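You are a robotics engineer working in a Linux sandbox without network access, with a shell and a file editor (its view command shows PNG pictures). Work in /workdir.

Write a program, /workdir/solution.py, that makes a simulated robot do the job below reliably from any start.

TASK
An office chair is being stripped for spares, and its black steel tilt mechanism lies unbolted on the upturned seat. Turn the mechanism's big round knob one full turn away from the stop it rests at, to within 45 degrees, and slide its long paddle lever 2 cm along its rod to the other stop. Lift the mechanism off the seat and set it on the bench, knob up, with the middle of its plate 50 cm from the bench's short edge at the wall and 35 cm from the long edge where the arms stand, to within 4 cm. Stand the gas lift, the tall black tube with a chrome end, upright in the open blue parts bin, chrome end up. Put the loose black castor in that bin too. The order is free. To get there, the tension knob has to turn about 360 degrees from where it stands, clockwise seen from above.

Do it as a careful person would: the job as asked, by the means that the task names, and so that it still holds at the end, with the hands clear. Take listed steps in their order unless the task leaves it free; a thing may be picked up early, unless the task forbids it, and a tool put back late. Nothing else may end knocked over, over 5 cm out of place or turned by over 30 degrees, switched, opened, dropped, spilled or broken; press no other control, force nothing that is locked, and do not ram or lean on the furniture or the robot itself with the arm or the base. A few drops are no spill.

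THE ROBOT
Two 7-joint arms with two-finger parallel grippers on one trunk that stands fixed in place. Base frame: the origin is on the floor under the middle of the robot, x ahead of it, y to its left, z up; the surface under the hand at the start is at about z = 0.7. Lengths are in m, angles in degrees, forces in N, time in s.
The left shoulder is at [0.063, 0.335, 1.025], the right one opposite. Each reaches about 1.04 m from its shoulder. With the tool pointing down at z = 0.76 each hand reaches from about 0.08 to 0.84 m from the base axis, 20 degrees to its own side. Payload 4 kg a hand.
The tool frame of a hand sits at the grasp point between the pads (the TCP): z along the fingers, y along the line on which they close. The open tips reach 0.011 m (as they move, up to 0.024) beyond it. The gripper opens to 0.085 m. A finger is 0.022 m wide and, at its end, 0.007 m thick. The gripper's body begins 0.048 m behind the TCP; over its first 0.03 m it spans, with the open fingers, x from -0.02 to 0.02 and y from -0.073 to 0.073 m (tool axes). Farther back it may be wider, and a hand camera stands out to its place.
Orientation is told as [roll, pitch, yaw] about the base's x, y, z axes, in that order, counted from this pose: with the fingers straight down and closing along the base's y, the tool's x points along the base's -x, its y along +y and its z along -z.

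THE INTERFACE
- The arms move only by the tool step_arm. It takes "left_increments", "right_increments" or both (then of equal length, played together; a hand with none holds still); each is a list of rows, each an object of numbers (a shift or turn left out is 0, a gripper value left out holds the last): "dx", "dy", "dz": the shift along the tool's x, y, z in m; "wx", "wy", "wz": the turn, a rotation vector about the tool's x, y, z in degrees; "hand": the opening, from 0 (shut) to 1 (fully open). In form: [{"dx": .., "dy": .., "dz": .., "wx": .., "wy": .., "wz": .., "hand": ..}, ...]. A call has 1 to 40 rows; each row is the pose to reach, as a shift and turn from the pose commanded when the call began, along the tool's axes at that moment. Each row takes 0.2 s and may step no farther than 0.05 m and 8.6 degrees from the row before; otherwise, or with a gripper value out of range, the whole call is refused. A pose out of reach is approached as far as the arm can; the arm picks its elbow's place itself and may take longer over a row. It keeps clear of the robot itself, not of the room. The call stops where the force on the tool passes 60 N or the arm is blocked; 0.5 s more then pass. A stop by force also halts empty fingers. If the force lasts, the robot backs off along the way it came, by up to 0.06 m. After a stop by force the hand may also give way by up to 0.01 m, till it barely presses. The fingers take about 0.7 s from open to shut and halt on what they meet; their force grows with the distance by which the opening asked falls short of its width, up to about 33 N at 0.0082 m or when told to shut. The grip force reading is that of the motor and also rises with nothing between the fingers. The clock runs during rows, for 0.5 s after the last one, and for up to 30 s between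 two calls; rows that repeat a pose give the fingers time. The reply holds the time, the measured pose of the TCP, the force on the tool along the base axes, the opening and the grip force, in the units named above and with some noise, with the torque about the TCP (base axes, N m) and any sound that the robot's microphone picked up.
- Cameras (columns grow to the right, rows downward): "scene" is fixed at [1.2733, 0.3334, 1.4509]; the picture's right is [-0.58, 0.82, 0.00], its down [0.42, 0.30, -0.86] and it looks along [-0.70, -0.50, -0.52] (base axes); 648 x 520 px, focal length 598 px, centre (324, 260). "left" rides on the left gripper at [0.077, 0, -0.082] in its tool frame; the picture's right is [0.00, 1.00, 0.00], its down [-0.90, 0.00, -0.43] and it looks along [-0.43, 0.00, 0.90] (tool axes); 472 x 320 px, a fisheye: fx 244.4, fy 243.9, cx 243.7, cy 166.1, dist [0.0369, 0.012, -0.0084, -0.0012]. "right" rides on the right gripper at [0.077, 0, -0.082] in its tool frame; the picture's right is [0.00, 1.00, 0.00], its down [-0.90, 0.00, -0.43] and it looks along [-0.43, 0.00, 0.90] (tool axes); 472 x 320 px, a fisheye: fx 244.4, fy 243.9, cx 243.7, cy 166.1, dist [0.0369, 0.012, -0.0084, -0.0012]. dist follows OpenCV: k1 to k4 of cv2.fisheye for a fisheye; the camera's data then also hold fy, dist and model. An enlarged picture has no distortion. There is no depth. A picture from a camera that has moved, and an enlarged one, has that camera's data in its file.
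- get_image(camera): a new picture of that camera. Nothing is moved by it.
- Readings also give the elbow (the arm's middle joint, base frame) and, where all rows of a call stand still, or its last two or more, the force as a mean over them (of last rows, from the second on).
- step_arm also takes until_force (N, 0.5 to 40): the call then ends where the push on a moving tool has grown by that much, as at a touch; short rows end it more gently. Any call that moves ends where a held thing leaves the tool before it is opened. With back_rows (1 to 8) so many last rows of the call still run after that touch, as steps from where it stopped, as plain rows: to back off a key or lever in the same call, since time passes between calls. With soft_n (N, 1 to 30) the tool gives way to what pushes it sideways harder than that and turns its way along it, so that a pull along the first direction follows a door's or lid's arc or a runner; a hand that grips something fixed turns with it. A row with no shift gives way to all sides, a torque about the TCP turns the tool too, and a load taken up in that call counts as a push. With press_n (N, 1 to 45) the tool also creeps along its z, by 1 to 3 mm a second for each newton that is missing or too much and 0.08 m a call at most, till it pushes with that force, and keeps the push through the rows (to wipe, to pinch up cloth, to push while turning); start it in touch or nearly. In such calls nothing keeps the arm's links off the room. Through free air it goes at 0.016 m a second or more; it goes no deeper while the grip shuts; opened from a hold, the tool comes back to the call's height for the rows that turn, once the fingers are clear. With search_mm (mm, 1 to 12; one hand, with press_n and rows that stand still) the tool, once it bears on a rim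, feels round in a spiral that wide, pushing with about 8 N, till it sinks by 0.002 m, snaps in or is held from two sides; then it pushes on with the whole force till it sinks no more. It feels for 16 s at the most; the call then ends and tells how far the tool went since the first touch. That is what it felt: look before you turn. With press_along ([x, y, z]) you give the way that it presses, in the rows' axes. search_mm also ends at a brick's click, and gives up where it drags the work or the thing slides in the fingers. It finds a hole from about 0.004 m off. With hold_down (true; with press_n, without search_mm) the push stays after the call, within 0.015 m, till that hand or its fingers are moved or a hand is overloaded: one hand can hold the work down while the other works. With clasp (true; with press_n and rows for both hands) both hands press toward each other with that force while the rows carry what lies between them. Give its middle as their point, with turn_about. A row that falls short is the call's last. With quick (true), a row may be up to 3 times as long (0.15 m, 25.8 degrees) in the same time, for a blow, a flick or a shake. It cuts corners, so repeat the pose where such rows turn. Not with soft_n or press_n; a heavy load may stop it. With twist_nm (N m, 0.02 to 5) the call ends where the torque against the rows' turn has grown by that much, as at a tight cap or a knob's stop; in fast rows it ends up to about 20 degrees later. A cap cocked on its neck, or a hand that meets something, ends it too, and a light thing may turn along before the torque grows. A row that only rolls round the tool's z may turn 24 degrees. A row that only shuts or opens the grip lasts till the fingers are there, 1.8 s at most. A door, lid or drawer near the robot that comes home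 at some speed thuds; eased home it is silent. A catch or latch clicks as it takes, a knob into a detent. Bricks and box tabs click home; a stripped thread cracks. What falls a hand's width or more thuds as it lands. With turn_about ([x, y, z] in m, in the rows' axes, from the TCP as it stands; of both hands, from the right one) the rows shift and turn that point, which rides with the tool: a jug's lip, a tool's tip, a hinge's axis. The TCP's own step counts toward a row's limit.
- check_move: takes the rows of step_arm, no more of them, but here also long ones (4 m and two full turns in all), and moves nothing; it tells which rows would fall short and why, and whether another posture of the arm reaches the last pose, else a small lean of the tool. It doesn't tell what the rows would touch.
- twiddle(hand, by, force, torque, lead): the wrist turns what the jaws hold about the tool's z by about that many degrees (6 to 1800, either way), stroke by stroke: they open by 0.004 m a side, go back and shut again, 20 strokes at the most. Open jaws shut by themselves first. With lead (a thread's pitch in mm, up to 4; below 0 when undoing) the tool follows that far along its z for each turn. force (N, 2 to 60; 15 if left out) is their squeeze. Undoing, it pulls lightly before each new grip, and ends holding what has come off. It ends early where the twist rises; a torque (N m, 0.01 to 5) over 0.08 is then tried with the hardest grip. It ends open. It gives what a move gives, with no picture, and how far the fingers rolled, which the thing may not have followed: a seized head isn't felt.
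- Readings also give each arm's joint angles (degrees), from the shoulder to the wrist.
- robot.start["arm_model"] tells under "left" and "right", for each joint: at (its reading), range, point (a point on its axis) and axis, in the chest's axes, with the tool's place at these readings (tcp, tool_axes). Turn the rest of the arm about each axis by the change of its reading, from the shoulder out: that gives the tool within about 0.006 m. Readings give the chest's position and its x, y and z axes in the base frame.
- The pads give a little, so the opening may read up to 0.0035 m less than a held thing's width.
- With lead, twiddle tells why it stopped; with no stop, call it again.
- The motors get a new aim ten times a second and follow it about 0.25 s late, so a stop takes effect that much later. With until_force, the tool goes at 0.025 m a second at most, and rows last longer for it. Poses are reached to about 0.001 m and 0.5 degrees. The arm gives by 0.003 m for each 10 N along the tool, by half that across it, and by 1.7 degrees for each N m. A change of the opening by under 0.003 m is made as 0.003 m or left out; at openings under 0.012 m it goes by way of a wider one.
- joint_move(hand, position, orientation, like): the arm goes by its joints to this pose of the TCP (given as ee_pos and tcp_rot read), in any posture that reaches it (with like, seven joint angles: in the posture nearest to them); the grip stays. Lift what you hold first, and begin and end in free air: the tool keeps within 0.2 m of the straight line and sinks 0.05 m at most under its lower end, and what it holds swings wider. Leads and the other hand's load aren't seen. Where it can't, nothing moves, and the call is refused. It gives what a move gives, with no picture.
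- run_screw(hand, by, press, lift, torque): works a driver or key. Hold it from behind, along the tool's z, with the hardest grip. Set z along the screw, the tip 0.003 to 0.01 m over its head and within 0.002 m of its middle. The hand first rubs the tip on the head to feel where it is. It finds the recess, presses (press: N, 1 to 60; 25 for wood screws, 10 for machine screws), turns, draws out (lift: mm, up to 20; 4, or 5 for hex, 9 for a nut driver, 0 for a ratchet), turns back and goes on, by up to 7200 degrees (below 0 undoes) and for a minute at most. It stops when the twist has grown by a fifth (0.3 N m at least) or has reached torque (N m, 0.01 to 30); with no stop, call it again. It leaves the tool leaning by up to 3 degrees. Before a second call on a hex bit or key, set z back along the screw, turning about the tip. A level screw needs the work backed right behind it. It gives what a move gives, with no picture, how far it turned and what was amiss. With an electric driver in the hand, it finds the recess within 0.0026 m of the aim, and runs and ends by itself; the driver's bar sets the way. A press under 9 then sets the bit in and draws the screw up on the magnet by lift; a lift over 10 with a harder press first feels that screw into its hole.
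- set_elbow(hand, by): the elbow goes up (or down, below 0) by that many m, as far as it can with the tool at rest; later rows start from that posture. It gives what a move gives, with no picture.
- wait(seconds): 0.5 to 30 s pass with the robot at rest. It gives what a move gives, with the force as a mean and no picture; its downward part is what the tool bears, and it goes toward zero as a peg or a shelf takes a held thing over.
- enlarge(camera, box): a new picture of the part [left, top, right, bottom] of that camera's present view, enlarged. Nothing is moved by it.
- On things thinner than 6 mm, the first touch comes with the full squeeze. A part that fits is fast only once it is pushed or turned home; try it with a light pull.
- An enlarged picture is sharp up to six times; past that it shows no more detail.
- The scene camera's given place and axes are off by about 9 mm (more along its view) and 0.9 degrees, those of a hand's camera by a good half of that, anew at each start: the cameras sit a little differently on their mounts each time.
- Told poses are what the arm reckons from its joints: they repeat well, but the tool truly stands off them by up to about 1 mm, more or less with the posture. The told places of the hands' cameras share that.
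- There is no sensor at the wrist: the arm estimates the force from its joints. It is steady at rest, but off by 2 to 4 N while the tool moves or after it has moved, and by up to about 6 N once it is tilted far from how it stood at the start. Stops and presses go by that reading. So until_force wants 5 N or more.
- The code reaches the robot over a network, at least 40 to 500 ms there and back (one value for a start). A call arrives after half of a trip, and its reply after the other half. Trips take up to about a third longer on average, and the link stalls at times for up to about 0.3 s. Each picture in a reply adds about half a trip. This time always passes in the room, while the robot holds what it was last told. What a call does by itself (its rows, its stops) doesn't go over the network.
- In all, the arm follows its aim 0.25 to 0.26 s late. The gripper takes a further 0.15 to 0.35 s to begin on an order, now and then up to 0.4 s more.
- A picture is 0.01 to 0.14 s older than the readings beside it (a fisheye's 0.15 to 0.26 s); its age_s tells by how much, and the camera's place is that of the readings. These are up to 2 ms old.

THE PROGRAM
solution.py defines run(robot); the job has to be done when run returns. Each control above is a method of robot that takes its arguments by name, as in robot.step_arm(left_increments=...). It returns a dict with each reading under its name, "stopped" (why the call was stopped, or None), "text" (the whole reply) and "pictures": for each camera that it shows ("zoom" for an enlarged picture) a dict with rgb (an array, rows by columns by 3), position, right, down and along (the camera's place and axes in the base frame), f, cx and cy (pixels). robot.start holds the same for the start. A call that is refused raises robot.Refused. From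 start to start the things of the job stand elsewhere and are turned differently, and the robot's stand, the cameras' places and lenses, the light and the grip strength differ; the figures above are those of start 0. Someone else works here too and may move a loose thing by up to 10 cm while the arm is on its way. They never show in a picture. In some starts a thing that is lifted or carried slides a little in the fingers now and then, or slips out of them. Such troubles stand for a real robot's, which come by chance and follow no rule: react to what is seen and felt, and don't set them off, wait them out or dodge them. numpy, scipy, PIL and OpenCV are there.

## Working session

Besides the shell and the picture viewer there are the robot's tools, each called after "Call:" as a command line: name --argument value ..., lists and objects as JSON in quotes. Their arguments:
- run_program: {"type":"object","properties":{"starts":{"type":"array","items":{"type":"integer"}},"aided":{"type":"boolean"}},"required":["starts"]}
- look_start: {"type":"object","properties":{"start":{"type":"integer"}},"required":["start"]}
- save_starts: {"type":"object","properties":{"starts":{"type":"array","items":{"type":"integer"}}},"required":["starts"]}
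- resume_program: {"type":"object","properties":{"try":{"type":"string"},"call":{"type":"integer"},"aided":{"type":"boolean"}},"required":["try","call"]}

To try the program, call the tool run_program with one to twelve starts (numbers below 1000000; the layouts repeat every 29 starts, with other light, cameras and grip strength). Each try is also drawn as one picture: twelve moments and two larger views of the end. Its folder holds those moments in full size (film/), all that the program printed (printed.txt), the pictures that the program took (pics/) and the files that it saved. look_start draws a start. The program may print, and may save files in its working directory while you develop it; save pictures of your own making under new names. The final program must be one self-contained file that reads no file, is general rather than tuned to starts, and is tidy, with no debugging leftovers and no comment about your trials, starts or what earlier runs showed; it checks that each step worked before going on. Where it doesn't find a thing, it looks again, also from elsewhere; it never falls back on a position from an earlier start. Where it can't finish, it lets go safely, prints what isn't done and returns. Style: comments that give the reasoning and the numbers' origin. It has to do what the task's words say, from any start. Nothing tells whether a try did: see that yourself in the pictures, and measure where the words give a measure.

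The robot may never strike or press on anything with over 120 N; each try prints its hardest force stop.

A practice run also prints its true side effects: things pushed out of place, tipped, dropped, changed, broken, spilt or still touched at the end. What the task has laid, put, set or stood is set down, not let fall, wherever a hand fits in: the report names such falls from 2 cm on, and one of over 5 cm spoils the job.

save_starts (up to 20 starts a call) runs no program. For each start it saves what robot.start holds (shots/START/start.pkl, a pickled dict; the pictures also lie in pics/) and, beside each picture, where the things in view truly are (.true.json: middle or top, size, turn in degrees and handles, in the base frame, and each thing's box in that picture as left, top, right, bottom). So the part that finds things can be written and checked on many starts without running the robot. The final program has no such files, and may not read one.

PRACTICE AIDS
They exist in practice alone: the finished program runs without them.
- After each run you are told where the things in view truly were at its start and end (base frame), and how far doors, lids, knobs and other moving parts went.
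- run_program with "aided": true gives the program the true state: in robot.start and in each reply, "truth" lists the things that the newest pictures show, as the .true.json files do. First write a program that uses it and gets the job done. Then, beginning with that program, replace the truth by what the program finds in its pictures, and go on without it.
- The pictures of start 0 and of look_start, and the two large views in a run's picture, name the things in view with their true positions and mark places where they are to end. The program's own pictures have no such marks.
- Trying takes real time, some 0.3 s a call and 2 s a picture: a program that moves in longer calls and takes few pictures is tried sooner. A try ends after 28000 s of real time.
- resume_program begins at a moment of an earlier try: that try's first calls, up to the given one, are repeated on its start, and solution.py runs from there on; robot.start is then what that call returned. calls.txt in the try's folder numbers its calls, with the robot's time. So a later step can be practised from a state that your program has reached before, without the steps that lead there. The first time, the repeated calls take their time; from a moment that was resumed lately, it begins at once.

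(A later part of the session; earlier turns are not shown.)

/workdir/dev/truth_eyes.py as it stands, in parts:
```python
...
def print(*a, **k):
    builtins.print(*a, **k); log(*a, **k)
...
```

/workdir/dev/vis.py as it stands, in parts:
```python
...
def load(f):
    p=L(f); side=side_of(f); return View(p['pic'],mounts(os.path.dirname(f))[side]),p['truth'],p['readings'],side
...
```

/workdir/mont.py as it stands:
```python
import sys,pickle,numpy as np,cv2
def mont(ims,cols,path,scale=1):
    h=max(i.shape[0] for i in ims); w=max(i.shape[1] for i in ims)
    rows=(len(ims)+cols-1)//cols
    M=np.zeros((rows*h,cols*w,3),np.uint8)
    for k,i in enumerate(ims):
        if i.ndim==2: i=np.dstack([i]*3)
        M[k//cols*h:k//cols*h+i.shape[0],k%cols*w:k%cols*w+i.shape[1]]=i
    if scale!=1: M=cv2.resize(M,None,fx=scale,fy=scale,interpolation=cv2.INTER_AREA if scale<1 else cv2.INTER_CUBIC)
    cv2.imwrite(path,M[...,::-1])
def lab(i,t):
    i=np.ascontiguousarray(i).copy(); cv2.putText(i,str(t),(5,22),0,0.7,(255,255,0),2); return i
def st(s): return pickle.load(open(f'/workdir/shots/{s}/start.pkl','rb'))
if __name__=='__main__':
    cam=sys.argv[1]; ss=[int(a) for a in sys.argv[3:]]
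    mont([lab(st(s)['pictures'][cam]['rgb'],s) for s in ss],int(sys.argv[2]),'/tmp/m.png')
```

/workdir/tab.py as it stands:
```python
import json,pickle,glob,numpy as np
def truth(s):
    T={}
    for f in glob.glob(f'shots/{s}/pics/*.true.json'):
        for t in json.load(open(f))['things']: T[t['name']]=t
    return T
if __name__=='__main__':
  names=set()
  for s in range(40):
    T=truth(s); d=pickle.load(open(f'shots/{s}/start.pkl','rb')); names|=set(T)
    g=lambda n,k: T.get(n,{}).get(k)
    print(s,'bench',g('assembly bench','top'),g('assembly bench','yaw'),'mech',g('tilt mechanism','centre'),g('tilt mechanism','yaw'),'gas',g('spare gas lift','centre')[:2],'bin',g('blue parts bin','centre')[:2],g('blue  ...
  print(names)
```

View /tmp/m.png

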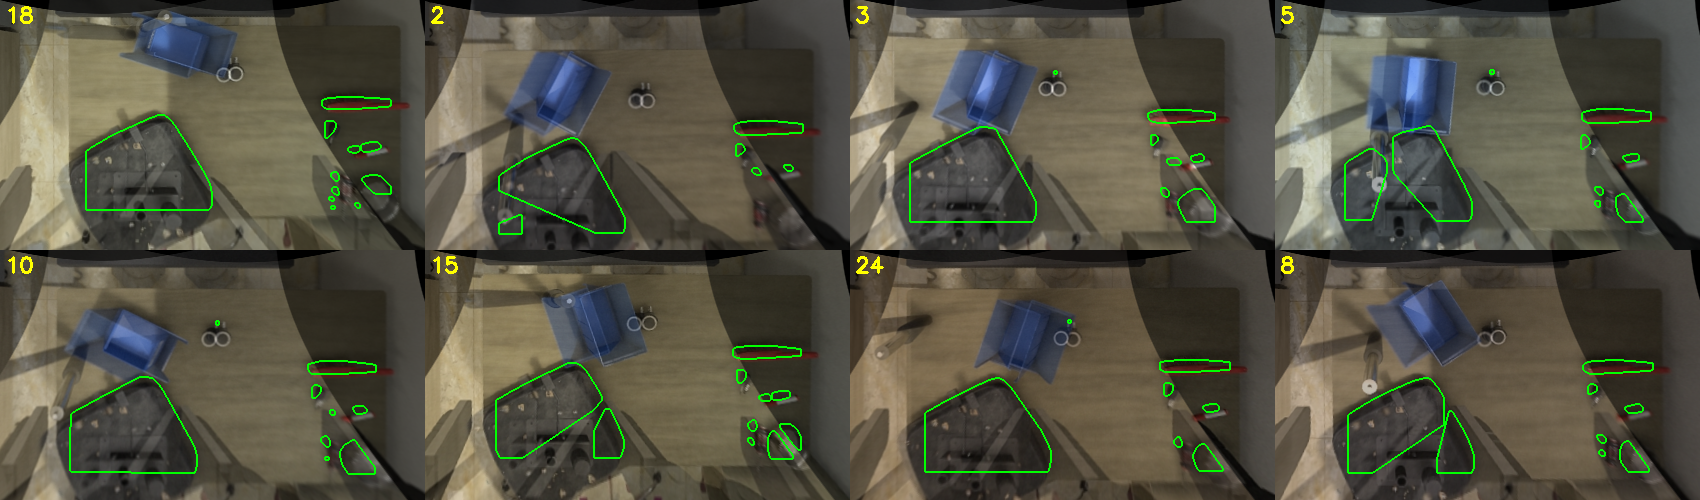

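View /workdir/start0/pics/000_scene.png

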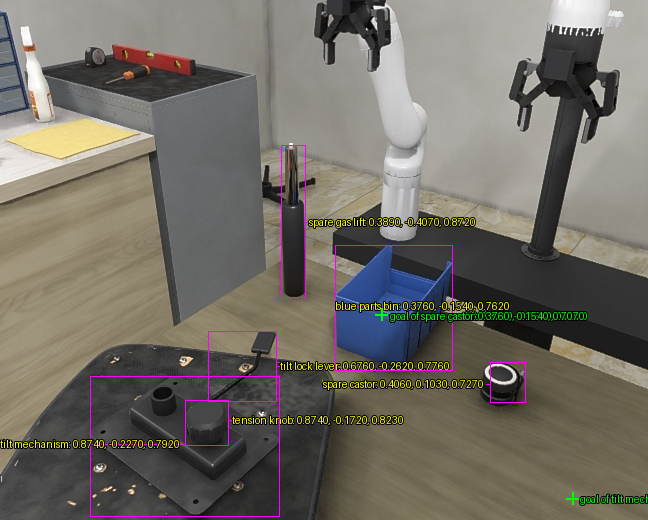

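```bash
cd /workdir && cut -c1-200 runs/013_start15/log.txt | head -150
```

```text
STEP bin_castor
    1    3.9 joint l [0.3599, 0.281, 1.2202] [0, 0, 0] F [-0.9, -1.9, 2.6] T [0.26, 0.05, 0.0] w 0.0851 0.0 q [-63, 13, -92, 73, 13, 107, 155] 
        truth {'mech': (0.824, -0.177, 0.792, -90.0, 1), 'knob': (0.0,), 'lever': (0.0,), 'bin': (0.38, -0.018, 0.762, -71.0, 0), 'gas': (0.293, -0.218, 0.872, -127.0, 0), 'cas': (0.356, 0.153, 0.727,
    2    7.8 joint r [0.3603, -0.2803, 1.2197] [0, 0, 0] F [1.9, 0.5, -0.9] T [-0.08, 0.17, -0.03] w 0.0851 0.0 q [-60, 16, -94, 73, 16, 108, 152] 
    3    9.2 wait r [0.3602, -0.2803, 1.2197] [0, 0, 0] F [1.7, 0.2, -1.0] T [-0.06, 0.17, -0.03] w 0.0851 0.1 q [-62, 15, -95, 73, 16, 108, 152] 
   10   27.8 joint l [0.508, 0.1315, 1.041] [-49, 0, 58] F [-0.6, 0.3, 0.8] T [0.44, -0.08, -0.06] w 0.0851 0.1 q [-45, 10, -68, 126, -37, 2, 140] 
   11   33.0 joint l [0.3812, 0.1521, 0.8353] [0, 14, 167] F [0.0, 0.1, 3.2] T [0.23, -0.1, -0.06] w 0.0851 0.0 q [5, 26, -36, 131, -123, -24, 104] 
   12   34.4 wait l [0.3814, 0.152, 0.8353] [0, 14, 167] F [0.0, 0.1, 3.2] T [0.22, -0.09, -0.07] w 0.0851 0.0 q [5, 26, -36, 131, -123, -24, 104] 
   14   41.6 joint l [0.3814, 0.152, 0.8353] [0, 14, 167] F [-0.1, 0.1, 3.1] T [0.23, -0.11, -0.06] w 0.0851 0.0 q [5, 26, -36, 131, -123, -24, 104] 
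   15   43.4 joint l [0.3849, 0.1508, 0.8056] [0, 14, 167] F [0.3, -2.2, 2.7] T [0.51, -0.04, 0.23] w 0.0851 0.1 q [9, 31, -31, 132, -108, -21, 91] 
   16   45.3 joint l [0.3882, 0.1499, 0.7759] [0, 14, 167] F [0.0, -0.5, 2.2] T [0.21, -0.02, 0.04] w 0.0851 0.1 q [14, 35, -25, 133, -92, -18, 74] 
   17   47.5 joint l [0.3916, 0.1488, 0.7459] [0, 14, 167] F [-0.4, -0.6, 3.0] T [0.19, 0.01, 0.1] w 0.0851 0.1 q [16, 40, -21, 133, -74, -18, 57] 
   18   49.7 step_ l [0.3916, 0.1489, 0.7463] [0, 14, 167] F [-0.5, -0.6, 3.0] T [0.21, 0.01, 0.11] w 0.06 39.4 q [16, 40, -21, 133, -74, -18, 57] 
   19   51.8 joint l [0.3922, 0.1487, 0.7762] [0, 14, 167] F [-1.4, 1.9, 1.1] T [-0.25, -0.36, -0.11] w 0.06 39.6 q [14, 36, -25, 132, -93, -19, 76] 
        truth {'cas': (0.357, 0.153, 0.757, -90.0, 90)}
   20   54.5 joint l [0.3916, 0.1489, 0.8361] [0, 14, 167] F [-0.1, -0.2, -1.3] T [0.06, 0.03, -0.08] w 0.06 39.8 q [7, 26, -33, 129, -126, -24, 109] 
        truth {'cas': (0.356, 0.153, 0.817, -90.0, 90)}
   21   56.5 joint l [0.3915, 0.1493, 0.8961] [0, 14, 167] F [-0.7, -2.4, 0.8] T [0.49, -0.05, 0.12] w 0.06 39.7 q [-6, 20, -47, 124, -142, -35, 124] 
        truth {'cas': (0.356, 0.153, 0.877, -90.0, 90)}
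   22   58.0 joint l [0.3924, 0.149, 0.9258] [0, 14, 167] F [-1.7, -0.3, 1.5] T [0.16, -0.21, 0.03] w 0.06 39.7 q [-12, 18, -55, 121, -146, -40, 129] 
        truth {'cas': (0.357, 0.153, 0.907, -90.0, 90)}
   23   60.8 joint l [0.3699, -0.0472, 0.9258] [0, 14, 126] F [-0.5, 1.0, 0.6] T [-0.03, -0.05, 0.1] w 0.06 40.4 q [24, 27, -37, 103, -155, -42, 162] 
        truth {'cas': (0.346, -0.021, 0.907, -130.0, 90)}
   24   62.5 joint l [0.3699, -0.0468, 0.8758] [0, 14, 126] F [-0.7, 0.2, 0.4] T [0.13, -0.06, 0.14] w 0.06 39.4 q [24, 33, -37, 107, -146, -36, 153] 
        truth {'cas': (0.346, -0.021, 0.857, -130.0, 90)}
   25   63.9 wait l [0.37, -0.0469, 0.8763] [0, 14, 126] F [-0.6, 0.3, 0.5] T [0.13, -0.05, 0.13] w 0.06 39.3 q [24, 33, -37, 107, -146, -36, 153] 
   28   72.8 step_ l [0.3701, -0.0472, 0.7504] [0, 14, 126] F [-1.1, 0.8, 2.5] T [0.19, -0.18, 0.06] w 0.06 39.5 q [35, 45, -21, 113, -127, -17, 134] stopped in row 34 (left hand): the force on the to
        truth {'cas': (0.346, -0.021, 0.731, -130.0, 90)}
   29   74.5 step_ l [0.3701, -0.0473, 0.7504] [0, 14, 126] F [-1.2, 0.5, 2.3] T [0.21, -0.21, 0.07] w 0.0768 0.0 q [35, 45, -21, 113, -127, -17, 134] 
   30   76.1 joint l [0.3661, -0.0417, 0.8101] [0, 14, 126] F [-1.5, 0.0, 0.9] T [0.18, -0.4, 0.04] w 0.0768 0.1 q [30, 38, -29, 112, -137, -25, 144] 
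   31   77.5 joint l [0.363, -0.0389, 0.8399] [0, 14, 126] F [-1.7, -0.3, 0.7] T [0.2, -0.23, 0.06] w 0.0768 0.2 q [28, 34, -32, 112, -142, -29, 149] 
   32   79.0 step_ l [0.3631, -0.0389, 0.8396] [0, 14, 126] F [-1.8, -0.4, 0.5] T [0.2, -0.22, 0.07] w 0.0851 0.1 q [28, 34, -32, 112, -142, -29, 149] 
STEP move_mechanism
   33   89.3 joint l [0.3597, 0.2808, 1.2198] [0, 0, 0] F [-1.0, -1.5, 1.1] T [0.24, -0.27, -0.06] w 0.0851 0.2 q [-59, 19, -99, 73, -160, -109, -34] 
   34   90.7 wait l [0.3596, 0.2807, 1.2198] [0, 0, 0] F [-1.1, -1.5, 1.1] T [0.25, -0.26, -0.07] w 0.0851 0.0 q [-59, 19, -99, 73, -160, -109, -34] 
   37  122.2 joint r [0.7581, -0.1701, 0.9272] [18, 36, -159] F [-0.8, 1.5, -1.6] T [-0.3, -0.18, -0.14] w 0.0851 0.0 q [40, 44, 35, 84, -14, 21, 6] 
   38  125.7 joint r [0.7809, -0.1118, 0.9056] [0, 55, 166] F [-2.9, -1.5, 0.2] T [0.05, -0.21, 0.27] w 0.0851 0.1 q [58, 60, 54, 84, -16, 10, -40] 
   39  127.1 wait r [0.7808, -0.1116, 0.9056] [0, 55, 166] F [-2.2, 0.3, 0.5] T [-0.02, -0.15, 0.02] w 0.0851 0.0 q [58, 60, 54, 84, -16, 10, -40] 
   41  137.2 joint r [0.7808, -0.1117, 0.9055] [0, 55, 166] F [-2.2, 0.3, 0.5] T [-0.02, -0.16, 0.02] w 0.0851 0.0 q [58, 60, 54, 84, -16, 10, -40] 
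   42  138.5 joint r [0.7941, -0.1143, 0.8783] [0, 55, 166] F [-0.5, 1.3, 1.3] T [-0.01, -0.06, -0.05] w 0.0851 0.0 q [56, 63, 53, 83, -17, 8, -40] 
   43  140.0 joint r [0.8075, -0.1181, 0.8517] [0, 55, 166] F [-1.8, 1.3, 2.3] T [0.03, -0.04, -0.1] w 0.0851 0.0 q [54, 66, 51, 80, -14, 7, -44] 
   44  141.4 joint r [0.8211, -0.1219, 0.825] [0, 55, 166] F [-1.3, 0.6, 0.3] T [-0.05, -0.21, 0.03] w 0.0851 0.1 q [52, 69, 49, 78, -9, 6, -50] 
   45  143.7 step_ r [0.821, -0.121, 0.8255] [0, 55, 166] F [-1.7, 0.4, -0.6] T [0.22, -0.41, 0.0] w 0.0566 39.9 q [52, 69, 49, 77, -9, 6, -50] 
   46  146.0 joint r [0.8186, -0.1216, 0.8277] [-2, 55, 164] F [-0.1, 4.3, -8.2] T [-0.47, -0.29, 0.05] w 0.0566 39.5 q [50, 67, 46, 79, 10, 5, -68] 
        truth {'mech': (0.823, -0.177, 0.794, -90.0, 3)}
   47  149.1 joint r [0.8194, -0.1278, 0.8369] [-7, 54, 160] F [-1.4, 3.3, -10.8] T [-0.14, -0.17, -0.16] w 0.0566 38.6 q [49, 65, 44, 81, 37, 2, -94] 
        truth {'mech': (0.823, -0.182, 0.8, -91.0, 4)}
   48  152.2 joint r [0.819, -0.1294, 0.846] [-12, 54, 156] F [0.7, 2.0, -10.4] T [0.02, -0.07, 0.07] w 0.0566 40.2 q [50, 65, 48, 83, 68, -3, -129] 
        truth {'mech': (0.824, -0.181, 0.806, -90.0, 7)}
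   49  154.2 joint r [0.817, -0.1381, 0.8553] [-17, 53, 152] F [-3.5, -0.9, -13.3] T [-0.27, -0.38, -0.04] w 0.0566 39.6 q [50, 64, 51, 85, 60, -8, -123] 
        truth {'mech': (0.822, -0.187, 0.813, -90.0, 10), 'knob': (1.1,)}
   50  155.7 joint r [0.8165, -0.1433, 0.866] [-23, 52, 147] F [-2.9, 1.9, -11.6] T [-0.08, -0.24, -0.13] w 0.0566 39.1 q [50, 63, 52, 88, 49, -12, -114] 
        truth {'mech': (0.821, -0.189, 0.82, -89.0, 14)}
   51  157.9 joint r [0.8133, -0.1544, 0.8824] [-32, 50, 140] F [-1.7, 2.0, -13.1] T [0.0, -0.35, -0.13] w 0.0566 39.3 q [46, 58, 46, 91, 31, -15, -94] 
        truth {'mech': (0.819, -0.196, 0.832, -88.0, 20)}
   52  159.5 joint r [0.8128, -0.1541, 0.9382] [-33, 50, 140] F [-2.5, 1.6, -16.8] T [0.37, -0.57, -0.12] w 0.0566 39.5 q [43, 50, 41, 90, 35, -9, -92] 
        truth {'mech': (0.819, -0.195, 0.888, -88.0, 20)}
   53  161.4 joint r [0.7571, -0.0277, 0.9372] [-32, 50, 163] F [-1.8, 2.0, -14.4] T [0.21, -0.08, -0.46] w 0.0566 39.2 q [46, 47, 37, 95, 47, -22, -90] 
        truth {'mech': (0.778, -0.064, 0.887, -66.0, 20)}
   54  163.1 joint r [0.6809, 0.0858, 0.9379] [-32, 50, -175] F [-1.8, 0.5, -14.2] T [0.23, 0.18, -0.28] w 0.0566 39.7 q [45, 44, 27, 96, 58, -31, -84] 
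        truth {'mech': (0.714, 0.061, 0.888, -44.0, 20)}
   55  165.8 joint r [0.6609, 0.1114, 0.9411] [-32, 50, -169] F [-2.2, -1.0, -15.4] T [0.52, -0.03, -0.17] w 0.0566 39.2 q [35, 42, 10, 95, 60, -25, -75] 
        truth {'mech': (0.697, 0.09, 0.891, -38.0, 20)}
   56  167.5 joint r [0.6499, 0.1237, 0.9422] [-33, 50, -167] F [-2.2, 0.7, -16.8] T [0.49, -0.13, -0.25] w 0.0566 39.1 q [26, 42, -5, 94, 60, -20, -67] 
        truth {'mech': (0.687, 0.104, 0.892, -35.0, 20)}
   57  169.0 joint r [0.6382, 0.1362, 0.9413] [-32, 50, -164] F [-1.1, 0.3, -17.0] T [0.45, -0.08, -0.14] w 0.0566 39.5 q [22, 43, -14, 94, 60, -17, -62] 
        truth {'mech': (0.676, 0.119, 0.891, -32.0, 20)}
   58  170.5 joint r [0.6145, 0.1593, 0.9424] [-32, 50, -158] F [-2.1, -0.5, -16.5] T [0.54, -0.07, -0.23] w 0.0566 39.5 q [19, 44, -20, 93, 69, -16, -65] 
        truth {'mech': (0.654, 0.145, 0.892, -27.0, 20)}
   59  174.4 joint r [0.5119, 0.2413, 0.9414] [-33, 50, -136] F [-2.0, 1.2, -13.7] T [0.0, 0.31, -0.28] w 0.0566 39.3 q [20, 48, -28, 87, 108, -23, -90] 
        truth {'mech': (0.553, 0.243, 0.891, -4.0, 20)}
   60  175.8 joint r [0.4851, 0.2581, 0.942] [-33, 50, -130] F [-1.3, -2.7, -14.3] T [0.2, 0.22, -0.29] w 0.0566 39.8 q [22, 49, -28, 86, 114, -26, -93] 
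        truth {'mech': (0.526, 0.264, 0.892, 1.0, 20)}
   61  178.9 joint r [0.4852, 0.2587, 0.8474] [-33, 50, -130] F [-1.1, 0.8, -11.1] T [-0.39, 0.29, -0.17] w 0.0566 39.3 q [23, 59, -25, 87, 96, -25, -69] 
        truth {'mech': (0.526, 0.265, 0.797, 1.0, 20)}
   62  181.1 joint r [0.4733, 0.2611, 0.8303] [-24, 52, -123] F [-1.5, 0.1, -14.5] T [0.04, 0.34, -0.15] w 0.0566 39.6 q [24, 59, -28, 91, 79, -20, -48] 
        truth {'mech': (0.519, 0.266, 0.784, 1.0, 14)}
   63  184.3 joint r [0.4611, 0.2644, 0.8089] [-12, 54, -114] F [-1.0, 0.9, -14.3] T [-0.05, 0.49, -0.18] w 0.0566 39.5 q [25, 61, -30, 95, 47, -18, -10] 
        truth {'mech': (0.512, 0.268, 0.768, 1.0, 7)}
   64  186.9 joint r [0.4512, 0.267, 0.7866] [0, 55, -104] F [-1.2, 0.7, -15.4] T [0.04, 0.54, -0.09] w 0.0566 39.3 q [29, 62, -28, 98, 26, -23, 15] 
        truth {'mech': (0.507, 0.27, 0.752, 1.0, 1)}
   65  189.7 step_ r [0.4526, 0.2672, 0.7673] [0, 55, -104] F [-3.1, 0.2, -7.9] T [-0.01, 0.34, -0.24] w 0.0566 39.7 q [30, 64, -27, 97, 26, -25, 16] stopped in row 9 (right hand): the force on the to
        truth {'mech': (0.508, 0.271, 0.733, 1.0, 0)}
   66  192.1 step_ r [0.4523, 0.2667, 0.763] [0, 55, -104] F [-1.0, -1.0, 1.6] T [-0.16, -0.12, -0.04] w 0.0733 0.0 q [30, 65, -27, 97, 26, -25, 16] 
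   67  193.8 joint r [0.4428, 0.2267, 0.847] [0, 55, -104] F [-2.8, 0.5, -1.1] T [0.06, -0.3, -0.31] w 0.0733 0.1 q [25, 52, -29, 106, 29, -22, 10] 
   68  195.3 step_ r [0.4421, 0.2268, 0.8467] [0, 55, -104] F [-2.3, -0.3, -0.2] T [-0.06, -0.19, -0.19] w 0.0851 0.1 q [25, 52, -29, 106, 29, -22, 10] 
   69  200.8 joint r [0.439, 0.1512, 1.1091] [49, -6, 9] F [-2.8, -1.2, 1.2] T [-0.12, -0.31, -0.17] w 0.0851 0.0 q [62, 28, 46, 86, 108, -73, 13] 
   70  204.9 joint r [0.3599, -0.2804, 1.2201] [0, 0, 0] F [0.0, 1.1, -1.5] T [-0.19, -0.07, -0.03] w 0.0851 0.1 q [88, 19, 113, 76, 161, -110, 19] 
   71  206.3 wait r [0.3599, -0.2802, 1.2199] [0, 0, 0] F [0.2, 0.9, -1.6] T [-0.17, -0.04, -0.02] w 0.0851 0.1 q [88, 19, 112, 76, 161, -111, 19] 
   74  217.8 joint l [0.4544, 0.2725, 0.8578] [0, 0, -104] F [-0.7, -0.4, -0.3] T [-0.07, -0.09, 0.0] w 0.0851 0.0 q [-15, 31, -32, 110, -157, -45, 74] 
   75  219.2 wait l [0.4544, 0.2724, 0.8579] [0, 0, -104] F [-0.7, -0.4, -0.3] T [-0.08, -0.09, 0.01] w 0.0851 0.0 q [-15, 31, -32, 110, -157, -45, 74] 
   77  222.1 joint l [0.4544, 0.2724, 0.8578] [0, 0, -104] F [-0.7, -0.5, -0.3] T [-0.07, -0.11, 0.0] w 0.0851 0.0 q [-15, 31, -32, 110, -157, -45, 74] 
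   78  223.4 joint l [0.4539, 0.2724, 0.8283] [0, 0, -104] F [-1.3, -0.6, 1.6] T [0.15, -0.25, 0.03] w 0.0851 0.0 q [-13, 34, -30, 112, -154, -41, 71] 
   79  224.8 joint l [0.4543, 0.2715, 0.7977] [0, 0, -104] F [0.0, -1.7, 1.3] T [0.29, -0.04, 0.13] w 0.0851 0.1 q [-11, 38, -28, 114, -151, -36, 68] 
   80  226.1 joint l [0.454, 0.2714, 0.7677] [0, 0, -104] F [-0.3, 0.1, 0.5] T [0.02, -0.06, 0.14] w 0.0851 0.1 q [-9, 41, -25, 115, -148, -31, 65] 
   81  228.4 step_ l [0.453, 0.2723, 0.768] [0, 0, -104] F [-4.4, 0.7, 1.1] T [-0.33, -1.24, 0.24] w 0.0566 39.4 q [-9, 41, -25, 115, -148, -32, 65] 
   82  230.3 joint l [0.4628, 0.2693, 0.7873] [-7, 0, -104] F [-0.8, -1.4, -8.8] T [0.16, -0.17, -0.02] w 0.0566 39.1 q [-8, 42, -26, 106, -155, -45, 72] 
        truth {'mech': (0.514, 0.27, 0.746, 1.0, 6)}
   83  232.7 joint l [0.4871, 0.2639, 0.8276] [-20, 0, -104] F [-0.1, -1.2, -12.5] T [0.12, 0.3, 0.07] w 0.0566 39.7 q [-4, 48, -24, 84, -162, -72, 79] 
        truth {'mech': (0.526, 0.266, 0.775, 2.0, 20), 'knob': (2.4,)}
   84  234.3 joint l [0.4873, 0.2639, 0.8832] [-21, 0, -104] F [0.1, -1.4, -13.3] T [0.33, 0.52, -0.08] w 0.0566 39.1 q [-4, 44, -25, 81, -164, -80, 80] 
        truth {'mech': (0.526, 0.266, 0.831, 2.0, 21)}
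   85  236.6 joint l [0.5268, 0.3407, 0.8844] [-20, 0, -104] F [-0.6, -1.9, -13.9] T [0.32, 0.64, -0.02] w 0.0566 39.2 q [-11, 47, -24, 74, -161, -84, 89] 
        truth {'mech': (0.566, 0.347, 0.832, 8.0, 20), 'knob': (7.4,)}
   86  238.1 joint l [0.5269, 0.3405, 0.8494] [-20, 0, -104] F [-0.4, -0.6, -13.5] T [0.1, 0.42, 0.05] w 0.0566 38.7 q [-10, 50, -23, 75, -160, -80, 89] 
        truth {'mech': (0.566, 0.347, 0.797, 8.0, 21)}
   87  240.5 joint l [0.5021, 0.3468, 0.8112] [-7, 0, -104] F [0.1, -1.3, -11.5] T [0.3, 0.59, 0.03] w 0.0566 39.1 q [-17, 42, -25, 97, -158, -53, 86] 
        truth {'mech': (0.551, 0.351, 0.768, 7.0, 8)}
   88  242.3 joint l [0.4928, 0.3493, 0.7886] [0, 0, -104] F [0.5, -2.1, -13.5] T [0.45, 0.87, 0.07] w 0.0566 39.2 q [-20, 41, -26, 107, -152, -39, 81] 
        truth {'mech': (0.546, 0.352, 0.752, 7.0, 5)}
   89  245.0 step_ l [0.4925, 0.3491, 0.7686] [0, 0, -104] F [-0.3, -1.5, -10.3] T [0.48, 0.44, 0.21] w 0.0566 39.1 q [-20, 43, -25, 108, -150, -35, 80] stopped in row 9 (left hand): the force on the 
        truth {'mech': (0.547, 0.355, 0.733, 6.0, 0)}
   90  247.3 step_ l [0.4932, 0.3503, 0.7674] [0, 0, -104] F [0.3, 0.6, 0.4] T [0.03, 0.15, 0.14] w 0.073 0.0 q [-20, 44, -25, 108, -150, -35, 80] 
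        truth {'mech': (0.549, 0.355, 0.733, 6.0, 0)}
   91  248.9 joint l [0.492, 0.3493, 0.8291] [0, 0, -104] F [-0.1, -1.1, 2.0] T [0.19, 0.02, -0.09] w 0.073 0.0 q [-22, 37, -29, 106, -156, -44, 84] 
   92  250.2 joint l [0.4923, 0.349, 0.8592] [0, 0, -104] F [-0.5, -1.9, 1.3] T [0.28, -0.05, 0.07] w 0.073 0.1 q [-23, 34, -30, 104, -158, -48, 87] 
   93  251.7 step_ l [0.4923, 0.3491, 0.8589] [0, 0, -104] F [-0.6, -2.1, 1.3] T [0.31, -0.05, 0.08] w 0.0847 0.1 q [-23, 34, -30, 104, -158, -48, 87] 
   94  258.9 joint l [0.3597, 0.2802, 1.2201] [0, 0, 0] F [0.4, -0.2, 2.3] T [0.13, 0.14, 0.08] w 0.0847 0.1 q [-59, 19, -99, 73, -160, -109, -33] 
   95  260.3 wait l [0.3597, 0.2801, 1.2201] [0, 0, 0] F [0.7, -0.4, 2.1] T [0.09, 0.11, 0.09] w 0.0847 0.0 q [-59, 19, -99, 73, -160, -109, -34] 
STEP slide_lever
   98  262.9 wait l [0.3598, 0.2801, 1.2201] [0, 0, 0] F [0.7, -0.4, 2.1] T [0.08, 0.11, 0.1] w 0.0847 0.1 q [-59, 19, -99, 73, -160, -109, -34] 
  101  268.0 joint l [0.6179, 0.1289, 0.8198] [0, 0, -62] F [-1.0, -1.3, 1.0] T [0.26, -0.32, 0.11] w 0.0847 0.0 q [-1, 59, -46, 70, -138, -68, 16] 
  102  269.4 wait l [0.6179, 0.1289, 0.8199] [0, 0, -62] F [-1.1, -1.2, 0.9] T [0.24, -0.32, 0.11] w 0.0847 0.1 q [-1, 59, -46, 70, -138, -68, 16] 
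  104  271.2 joint l [0.6179, 0.1289, 0.8199] [0, 0, -62] F [-1.0, -1.3, 0.9] T [0.24, -0.31, 0.09] w 0.0847 0.1 q [-1, 59, -46, 70, -138, -68, 16] 
  105  272.7 joint l [0.6181, 0.129, 0.7894] [0, 0, -62] F [-1.3, -1.1, 2.6] T [0.22, -0.11, -0.03] w 0.0847 0.2 q [0, 61, -44, 71, -137, -64, 15] 
  106  274.0 joint l [0.6178, 0.1288, 0.7598] [0, 0, -62] F [-0.9, -1.2, 1.5] T [0.2, -0.07, 0.0] w 0.0847 0.0 q [0, 64, -43, 72, -135, -62, 14] 
  107  275.2 joint l [0.6184, 0.1283, 0.7292] [0, 0, -62] F [-1.0, -1.6, 1.8] T [0.13, -0.19, -0.02] w 0.0847 0.2 q [0, 66, -42, 72, -134, -59, 13] 
  108  277.5 step_ l [0.6181, 0.1289, 0.7304] [0, 0, -61] F [-1.6, -1.2, 3.2] T [0.18, -0.35, 0.49] w 0.0357 39.4 q [0, 66, -42, 72, -134, -58, 12] 
  109  280.3 step_ l [0.6195, 0.1048, 0.7299] [0, 0, -61] F [-5.1, 3.3, 3.8] T [0.16, -0.02, 0.64] w 0.0353 39.3 q [3, 67, -42, 69, -135, -60, 11] 
        truth {'mech': (0.552, 0.352, 0.733, 5.0, 0), 'lever': (0.02,)}
  110  282.3 step_ l [0.6197, 0.1039, 0.7299] [0, 0, -61] F [-1.8, -0.7, 1.9] T [0.11, -0.18, 0.04] w 0.0513 0.1 q [3, 67, -42, 69, -135, -60, 11] 
  111  283.5 joint l [0.621, 0.1039, 0.7599] [0, 0, -62] F [0.8, -2.4, 2.0] T [0.53, 0.07, 0.13] w 0.0513 0.0 q [3, 65, -44, 68, -136, -63, 13] 
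  112  285.0 joint l [0.6203, 0.1027, 0.8207] [0, 0, -62] F [-2.4, -2.0, 3.5] T [0.39, -0.43, 0.08] w 0.0513 0.1 q [2, 60, -46, 66, -138, -70, 15] 
  113  286.7 step_ l [0.6203, 0.1027, 0.8203] [0, 0, -62] F [-2.4, -2.0, 3.5] T [0.4, -0.41, 0.08] w 0.0851 0.0 q [2, 60, -46, 66, -138, -70, 15] 
STEP turn_knob
  114  290.6 joint l [0.3595, 0.2806, 1.22] [0, 0, 0] F [-0.8, -0.6, 2.1] T [0.15, -0.11, 0.09] w 0.0851 0.0 q [-59, 19, -99, 73, -160, -109, -34] 
  115  291.9 wait l [0.3597, 0.2806, 1.2198] [0, 0, 0] F [-0.8, -0.7, 2.1] T [0.15, -0.11, 0.1] w 0.0851 0.1 q [-59, 19, -99, 73, -160, -109, -34] 
  118  297.4 joint l [0.4976, 0.3459, 0.8613] [0, 0, 65] F [-1.0, -0.6, 2.5] T [-0.03, -0.12, -0.05] w 0.0851 0.0 q [-29, 37, -40, 103, -150, -52, -90] 
  119  298.8 wait l [0.4976, 0.346, 0.8618] [0, 0, 65] F [-1.1, -0.7, 2.5] T [-0.01, -0.12, -0.05] w 0.0851 0.1 q [-29, 37, -40, 103, -150, -52, -90] 
  121  300.6 joint l [0.4976, 0.3461, 0.8617] [0, 0, 65] F [-1.1, -0.6, 2.6] T [-0.03, -0.13, -0.05] w 0.0851 0.1 q [-29, 37, -40, 103, -150, -52, -90] 
  122  301.9 joint l [0.4979, 0.3463, 0.8318] [0, 0, 65] F [-0.1, -0.7, 2.0] T [0.23, 0.02, 0.0] w 0.0851 0.1 q [-26, 39, -37, 104, -149, -47, -91] 
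  123  303.3 joint l [0.4976, 0.3465, 0.8015] [0, 0, 65] F [0.7, -1.2, 1.3] T [0.12, 0.09, -0.01] w 0.0851 0.2 q [-25, 42, -34, 106, -146, -43, -93] 
  124  304.6 joint l [0.4981, 0.346, 0.7715] [0, 0, 65] F [-1.9, 0.3, 2.4] T [0.07, -0.17, 0.07] w 0.0851 0.1 q [-23, 45, -31, 107, -144, -39, -95] 
  125  307.0 step_ l [0.4978, 0.3463, 0.7718] [0, 0, 65] F [-1.5, -0.7, 1.8] T [-0.07, -1.09, -0.03] w 0.0566 39.8 q [-23, 45, -31, 107, -144, -38, -95] 
  126  317.0 joint l [0.4977, 0.346, 0.7703] [0, 0, -115] F [1.4, -0.2, -1.1] T [0.07, 0.34, 0.17] w 0.0566 38.8 q [-25, 46, -34, 107, -141, -39, 82] 
        truth {'mech': (0.553, 0.349, 0.733, 2.0, 0), 'knob': (183.1,)}
  128  319.5 step_ l [0.4984, 0.3463, 0.772] [0, 0, -115] F [-0.5, 0.4, 2.9] T [0.15, -0.11, 0.16] w 0.0851 0.1 q [-25, 46, -35, 107, -141, -40, 82] 
  129  329.6 joint l [0.498, 0.3463, 0.7714] [0, 0, 65] F [-0.4, -0.1, 0.8] T [-0.11, -0.02, 0.19] w 0.0851 0.1 q [-24, 46, -33, 107, -142, -40, -97] 
  130  331.8 step_ l [0.4976, 0.3457, 0.7716] [0, 0, 65] F [-0.6, 0.1, 0.6] T [-0.19, -0.73, 0.21] w 0.0566 39.7 q [-24, 46, -33, 107, -142, -39, -97] 
  131  341.9 joint l [0.4976, 0.346, 0.77] [0, 0, -115] F [-1.9, 0.2, 0.9] T [-0.43, -0.84, 0.11] w 0.0562 39.3 q [-25, 46, -35, 107, -139, -39, 80] 
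```

```bash
cd /workdir && ./py -c "
import json,glob
s=set()
for f in glob.glob('shots/*/pics/*scene*.true.json'):
    d=json.load(open(f)); d=d if isinstance(d,list) else d.get('things',d)
    for t in d:
        if 'now' in t: s.add((t['name'],t['now']))
print(s)
print(json.dumps(d)[:3000])
"; cat dev/mock.py
```

```text
{('valve button of the spare gas lift', -0.0), ('tilt lock lever', 0.0), ('tension knob', 0.0), ('spare castor wheel', 0.0)}
[{"name": "tension knob", "centre": [0.874, -0.122, 0.823], "handles": [[0.874, -0.122, 0.822]], "moves": "turns", "axis": [0.02, -0.01, -1.0], "pivot": [0.874, -0.122, 0.798], "now": 0.0, "shut_open": [0.0, 720.0], "box": [219, 401, 265, 450]}, {"name": "tilt lock lever", "centre": [0.676, -0.212, 0.776], "handles": [[0.642, -0.222, 0.775]], "moves": "slides", "axis": [-1.0, 0.01, -0.02], "now": 0.0, "shut_open": [0.0, 0.02], "box": [200, 317, 228, 418]}, {"name": "tilt mechanism", "centre": [0.874, -0.177, 0.792], "size": [0.24, 0.174, 0.066], "yaw": -90.0, "tilt": 1, "foot_top_z": [0.756, 0.828], "box": [94, 399, 302, 520]}, {"name": "assembly bench", "top": [0.638, 0.2, 0.7], "size": [1.26, 0.735], "yaw": -90.0}, {"name": "spare gas lift", "centre": [0.515, -0.281, 0.872], "size": [0.05, 0.05, 0.345], "yaw": 127.0, "tilt": 0, "foot_top_z": [0.7, 1.045], "box": [171, 143, 217, 322]}, {"name": "blue parts bin", "centre": [0.443, -0.122, 0.762], "size": [0.15, 0.235, 0.125], "yaw": -96.0, "tilt": 0, "foot_top_z": [0.7, 0.825], "handles": [[0.329, -0.111, 0.765]], "box": [232, 209, 340, 338]}, {"name": "spare castor", "centre": [0.406, 0.153, 0.727], "size": [0.063, 0.042, 0.057], "yaw": -90.0, "tilt": 90, "foot_top_z": [0.706, 0.748], "box": [416, 271, 451, 302]}, {"name": "valve button of the spare gas lift", "centre": [0.515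, -0.281, 1.049], "moves": "slides", "axis": [0.0, 0.0, -1.0], "now": -0.0, "shut_open": [0.0, 0.003], "box": [176, 141, 182, 147]}, {"name": "spare castor wheel", "centre": [0.438, 0.15, 0.727], "moves": "turns", "axis": [0.0, 0.0, 1.0], "pivot": [0.438, 0.15, 0.727], "now": 0.0, "shut_open": [0.0, 360.0], "box": [415, 273, 449, 311]}]
"""Kinematic mock of the robot, for testing the planner offline."""
import sys,pickle,time,numpy as np
sys.path.insert(0,'/workdir')
import solution as S
from tab import truth
from scipy.spatial.transform import Rotation as Rot
class Refused(Exception): pass
class Robot:
    Refused=Refused
    def __init__(s,n):
        s.start=pickle.load(open(f'/workdir/shots/{n}/start.pkl','rb')); s.r=dict(s.start); s.r['t']=0
        S.TRUTH.clear(); S.TRUTH.update(truth(n)); s.job=None; s.held=None
    def arm(s,h): return s.job.left if h=='left' else s.job.right
    def put(s,h,pose,q):
        s.r[h+'_ee_pos']=pose.p.round(4).tolist(); s.r[h+'_tcp_rot']=Rot.from_matrix(pose.R@S.TOOL_AT_ZERO).as_euler('xyz',degrees=True).tolist(); s.r[h+'_joint angles']=list(q)
        if s.held and s.held[0]==h: s.W[s.held[1].name]=pose.then(s.held[2])
    def out(s,st=None): s.r['stopped']=st; return dict(s.r)
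    def wait(s,seconds): s.r['t']+=seconds; return s.out()
    def joint_move(s,hand,position,orientation,like):
        s.r['t']+=max(1.7,np.abs(np.array(like)-s.r[hand+'_joint angles']).max()/27)
        s.put(hand,S.Pose(np.array(position),Rot.from_euler('xyz',orientation,degrees=True).as_matrix()@S.TOOL_AT_ZERO),like); return s.out()
    def step_arm(s,**k):
        h='left' if 'left_increments' in k else 'right'; a=s.arm(h); rows=k[h+'_increments']; r=rows[-1]; s.r['t']+=.5+.2*len(rows)
        if 'hand' in r:
            if r['hand']==0:
                p=s.job.in_hand; loc=s.W[p.name].local(a.target.p)
                w={'castor':.06,'gas lift':.027}.get(p.name,.057 if loc[0]>-.1 else .036); s.r[h+'_grip_width']=w
                s.held=(h,p,a.target.inverse().then(s.W[p.name]))
            else: s.r[h+'_grip_width']=r['hand']*.085; s.held=None
            return s.out()
        t=a.target; pose=S.Pose(t([r['dx'],r['dy'],r['dz']]),t.R@Rot.from_rotvec([r['wx'],r['wy'],r['wz']],degrees=True).as_matrix()); st=None
        if 'until_force' in k and s.held and a.load is not S.NO_LOAD:
            z=pose.then(s.held[2]).p[2]; pose=pose.shifted([0,0,(0.70 if s.held[1] is S.MECHANISM else 0.705)-z]); st='touch'
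        if s.held and a.load is S.NO_LOAD: s.held=None
        q=a.postures(pose)
        if not len(q): return s.out('out of reach')
        s.put(h,pose,q[np.abs(q-a.joints).sum(1).argmin()]); return s.out(st)
def go(n,quiet=True):
    R=Robot(n); tp=S.truth_pose
    R.W={p.name:tp(p) for p in (S.MECHANISM,S.BIN,S.CASTOR,S.GAS_LIFT)}
    class E(S.Eyes):
        slide=0
        def survey(s,w): return dict(R.W)
        def close_look(s,side,part,before,quiet=False): return R.W[part.name]
    old=S.Eyes; S.Eyes=E
    if quiet: S.Link.call=S._call
    job=S.Job(R); R.job=job; S.Eyes=old
    ap=job.take
    def ap2(part,grasps,planner):
        p=ap(part,grasps,planner); t=p.grasp.hold
        print('   ',part.name,p.arm.side,'head %.0f tilt %.0f'%(S.bearing(t.R[:,0]),np.degrees(np.arccos(np.clip(-t.R[2,2],-1,1)))),end=' ')
        if p.place: print('to',(R.W['bin'].local(p.place.pose.p) if part is not S.MECHANISM else p.place.pose.p-job.goal)[:2].round(3),round(p.place.pose.yaw),'pc %.1f'%p.place.cost,end=' ')
        print('cost %.1f'%p.route.cost,end=' '); return p
    job.take=ap2
    for a in job.arms:
        def fol(poses,post,a=a,f=a.follow):
            q=np.array(post); t0=R.r['t']; f(poses,post)
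            if a.load is not S.NO_LOAD: print('| zmax %.3f torque %.1f room %.3f t %.0f'%(max(p.p[2] for p in poses),a.shoulder_torque(q,a.load).max(),a.room(q,S.NO_LOAD).min(),R.r['t']-t0),end='')
        a.follow=fol
    t0=time.time(); print('START',n)
    import os
    if os.environ.get('M'): R.W[S.CASTOR.name]=R.W[S.BIN.name]
    for step in (job.move_mechanism,job.slide_lever) if os.environ.get('M') else (job.bin_castor,job.move_mechanism,job.slide_lever,job.turn_knob,job.bin_gas_lift):
        t1=time.time()
        try: job.survey(); step()
        except S.Trouble as e: print('  TROUBLE',step.__name__,e); job.recover()
        print(' cpu %.1f'%(time.time()-t1))
    print('   sim t %.0f'%R.r['t'])
if __name__=='__main__':
    for n in sys.argv[1:]: go(int(n),quiet=len(sys.argv)>2)
```

```bash
cd /workdir && df -h . | tail -1; du -sh runs; ls runs/013_start10 runs/013_start10/pics | head -30; grep -n -B2 -A6 "left the tool" runs/013_start10/log.txt | cut -c1-260 | head -30; ./py -c "
from mont import *
import numpy as np
for s in ('left','right'):
    p=np.array([st(n)[s+'_ee_pos']+st(n)[s+'_tcp_rot'] for n in range(40)]); print(p.min(0),p.max(0))
"
```

```text
/dev/vda        252G  2.3G   79G   3% /
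719M	runs
runs/013_start10:
calls.txt
film
film.png
log.txt
p001_sv_left.pkl
p002_sv_left_casZ.pkl
p003_sv_left_binZ.pkl
p004_sv_right.pkl
p005_sv_right_tilZ.pkl
p006_sv_right_gasZ.pkl
p007_cl_cas_right.pkl
p008_cl_bin2_left.pkl
p009_cl_bin_right.pkl
p010_sv_left.pkl
p011_sv_right.pkl
p012_cl_til_right.pkl
p013_sv_left.pkl
p014_sv_right.pkl
p015_cl_til_right.pkl
p016_sv_left.pkl
p017_sv_right.pkl
p018_sv_left.pkl
p019_sv_right.pkl
p020_cl_til_right.pkl
p021_sv_left.pkl
p022_sv_right.pkl
p023_cl_til_left.pkl
p024_sv_left.pkl
p025_sv_right.pkl
38-   42  123.2 joint r [0.868, -0.1302, 0.8434] [-23, 72, 144] F [1.8, 0.6, -10.4] T [0.6, 0.29, -0.14] w 0.0568 41.2 q [56, 84, 64, 76, -45, -8, -38] 
39-        truth {'mech': (0.874, -0.182, 0.806, -90.0, 7)}
40:   43  124.9 joint r [0.8653, -0.1504, 0.8802] [-49, 68, 119] F [1.3, -2.7, -0.6] T [0.53, 0.0, 0.29] w 0.0235 2.4 q [54, 79, 62, 82, -28, -16, -58] stopped (right hand): the held thing left the tool; the commanded pose is now the measured one
41-        truth {'mech': (0.874, -0.188, 0.791, -91.0, 1), 'knob': (1.2,)}
42:move_mechanism: the right arm stopped short: stopped (right hand): the held thing left the tool; the commanded pose is now the measured one
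43-   44  127.4 step_ r [0.866, -0.1508, 0.8574] [-50, 68, 118] F [2.3, 0.3, 1.5] T [0.28, -0.11, 0.02] w 0.0 32.3 q [54, 82, 62, 81, -32, -17, -58] stopped in row 10 (right hand): the force on the tool changed by as much as was asked; the commanded pose now 
44-        truth {'knob': (0.0,)}
45-   45  128.5 step_ r [0.8646, -0.1515, 0.8562] [-48, 68, 120] F [1.0, -2.0, 0.2] T [0.45, 0.11, 0.37] w 0.016 0.0 q [54, 82, 61, 82, -31, -16, -58] 
46-        truth {'knob': (1.5,)}
47-   46  129.8 joint r [0.8106, -0.1409, 0.9286] [-50, 68, 118] F [0.6, -0.9, 1.7] T [0.56, 0.21, 0.11] w 0.016 0.1 q [62, 72, 63, 94, -25, -19, -59] 
48-   47  131.6 step_ r [0.8107, -0.1412, 0.9283] [-50, 68, 118] F [0.4, -1.2, 1.9] T [0.58, 0.19, 0.2] w 0.0851 0.1 q [62, 72, 63, 94, -25, -19, -59] 
[ 0.3533  0.0262  1.1077 -0.1    -0.1    -0.1   ] [0.5411 0.1534 1.2027 0.1    0.1    0.1   ]
[ 0.2996 -0.3544  1.1083 -0.2    -0.1    -0.3   ] [ 0.4322 -0.1575  1.2357  0.3     0.2     0.1   ]
```

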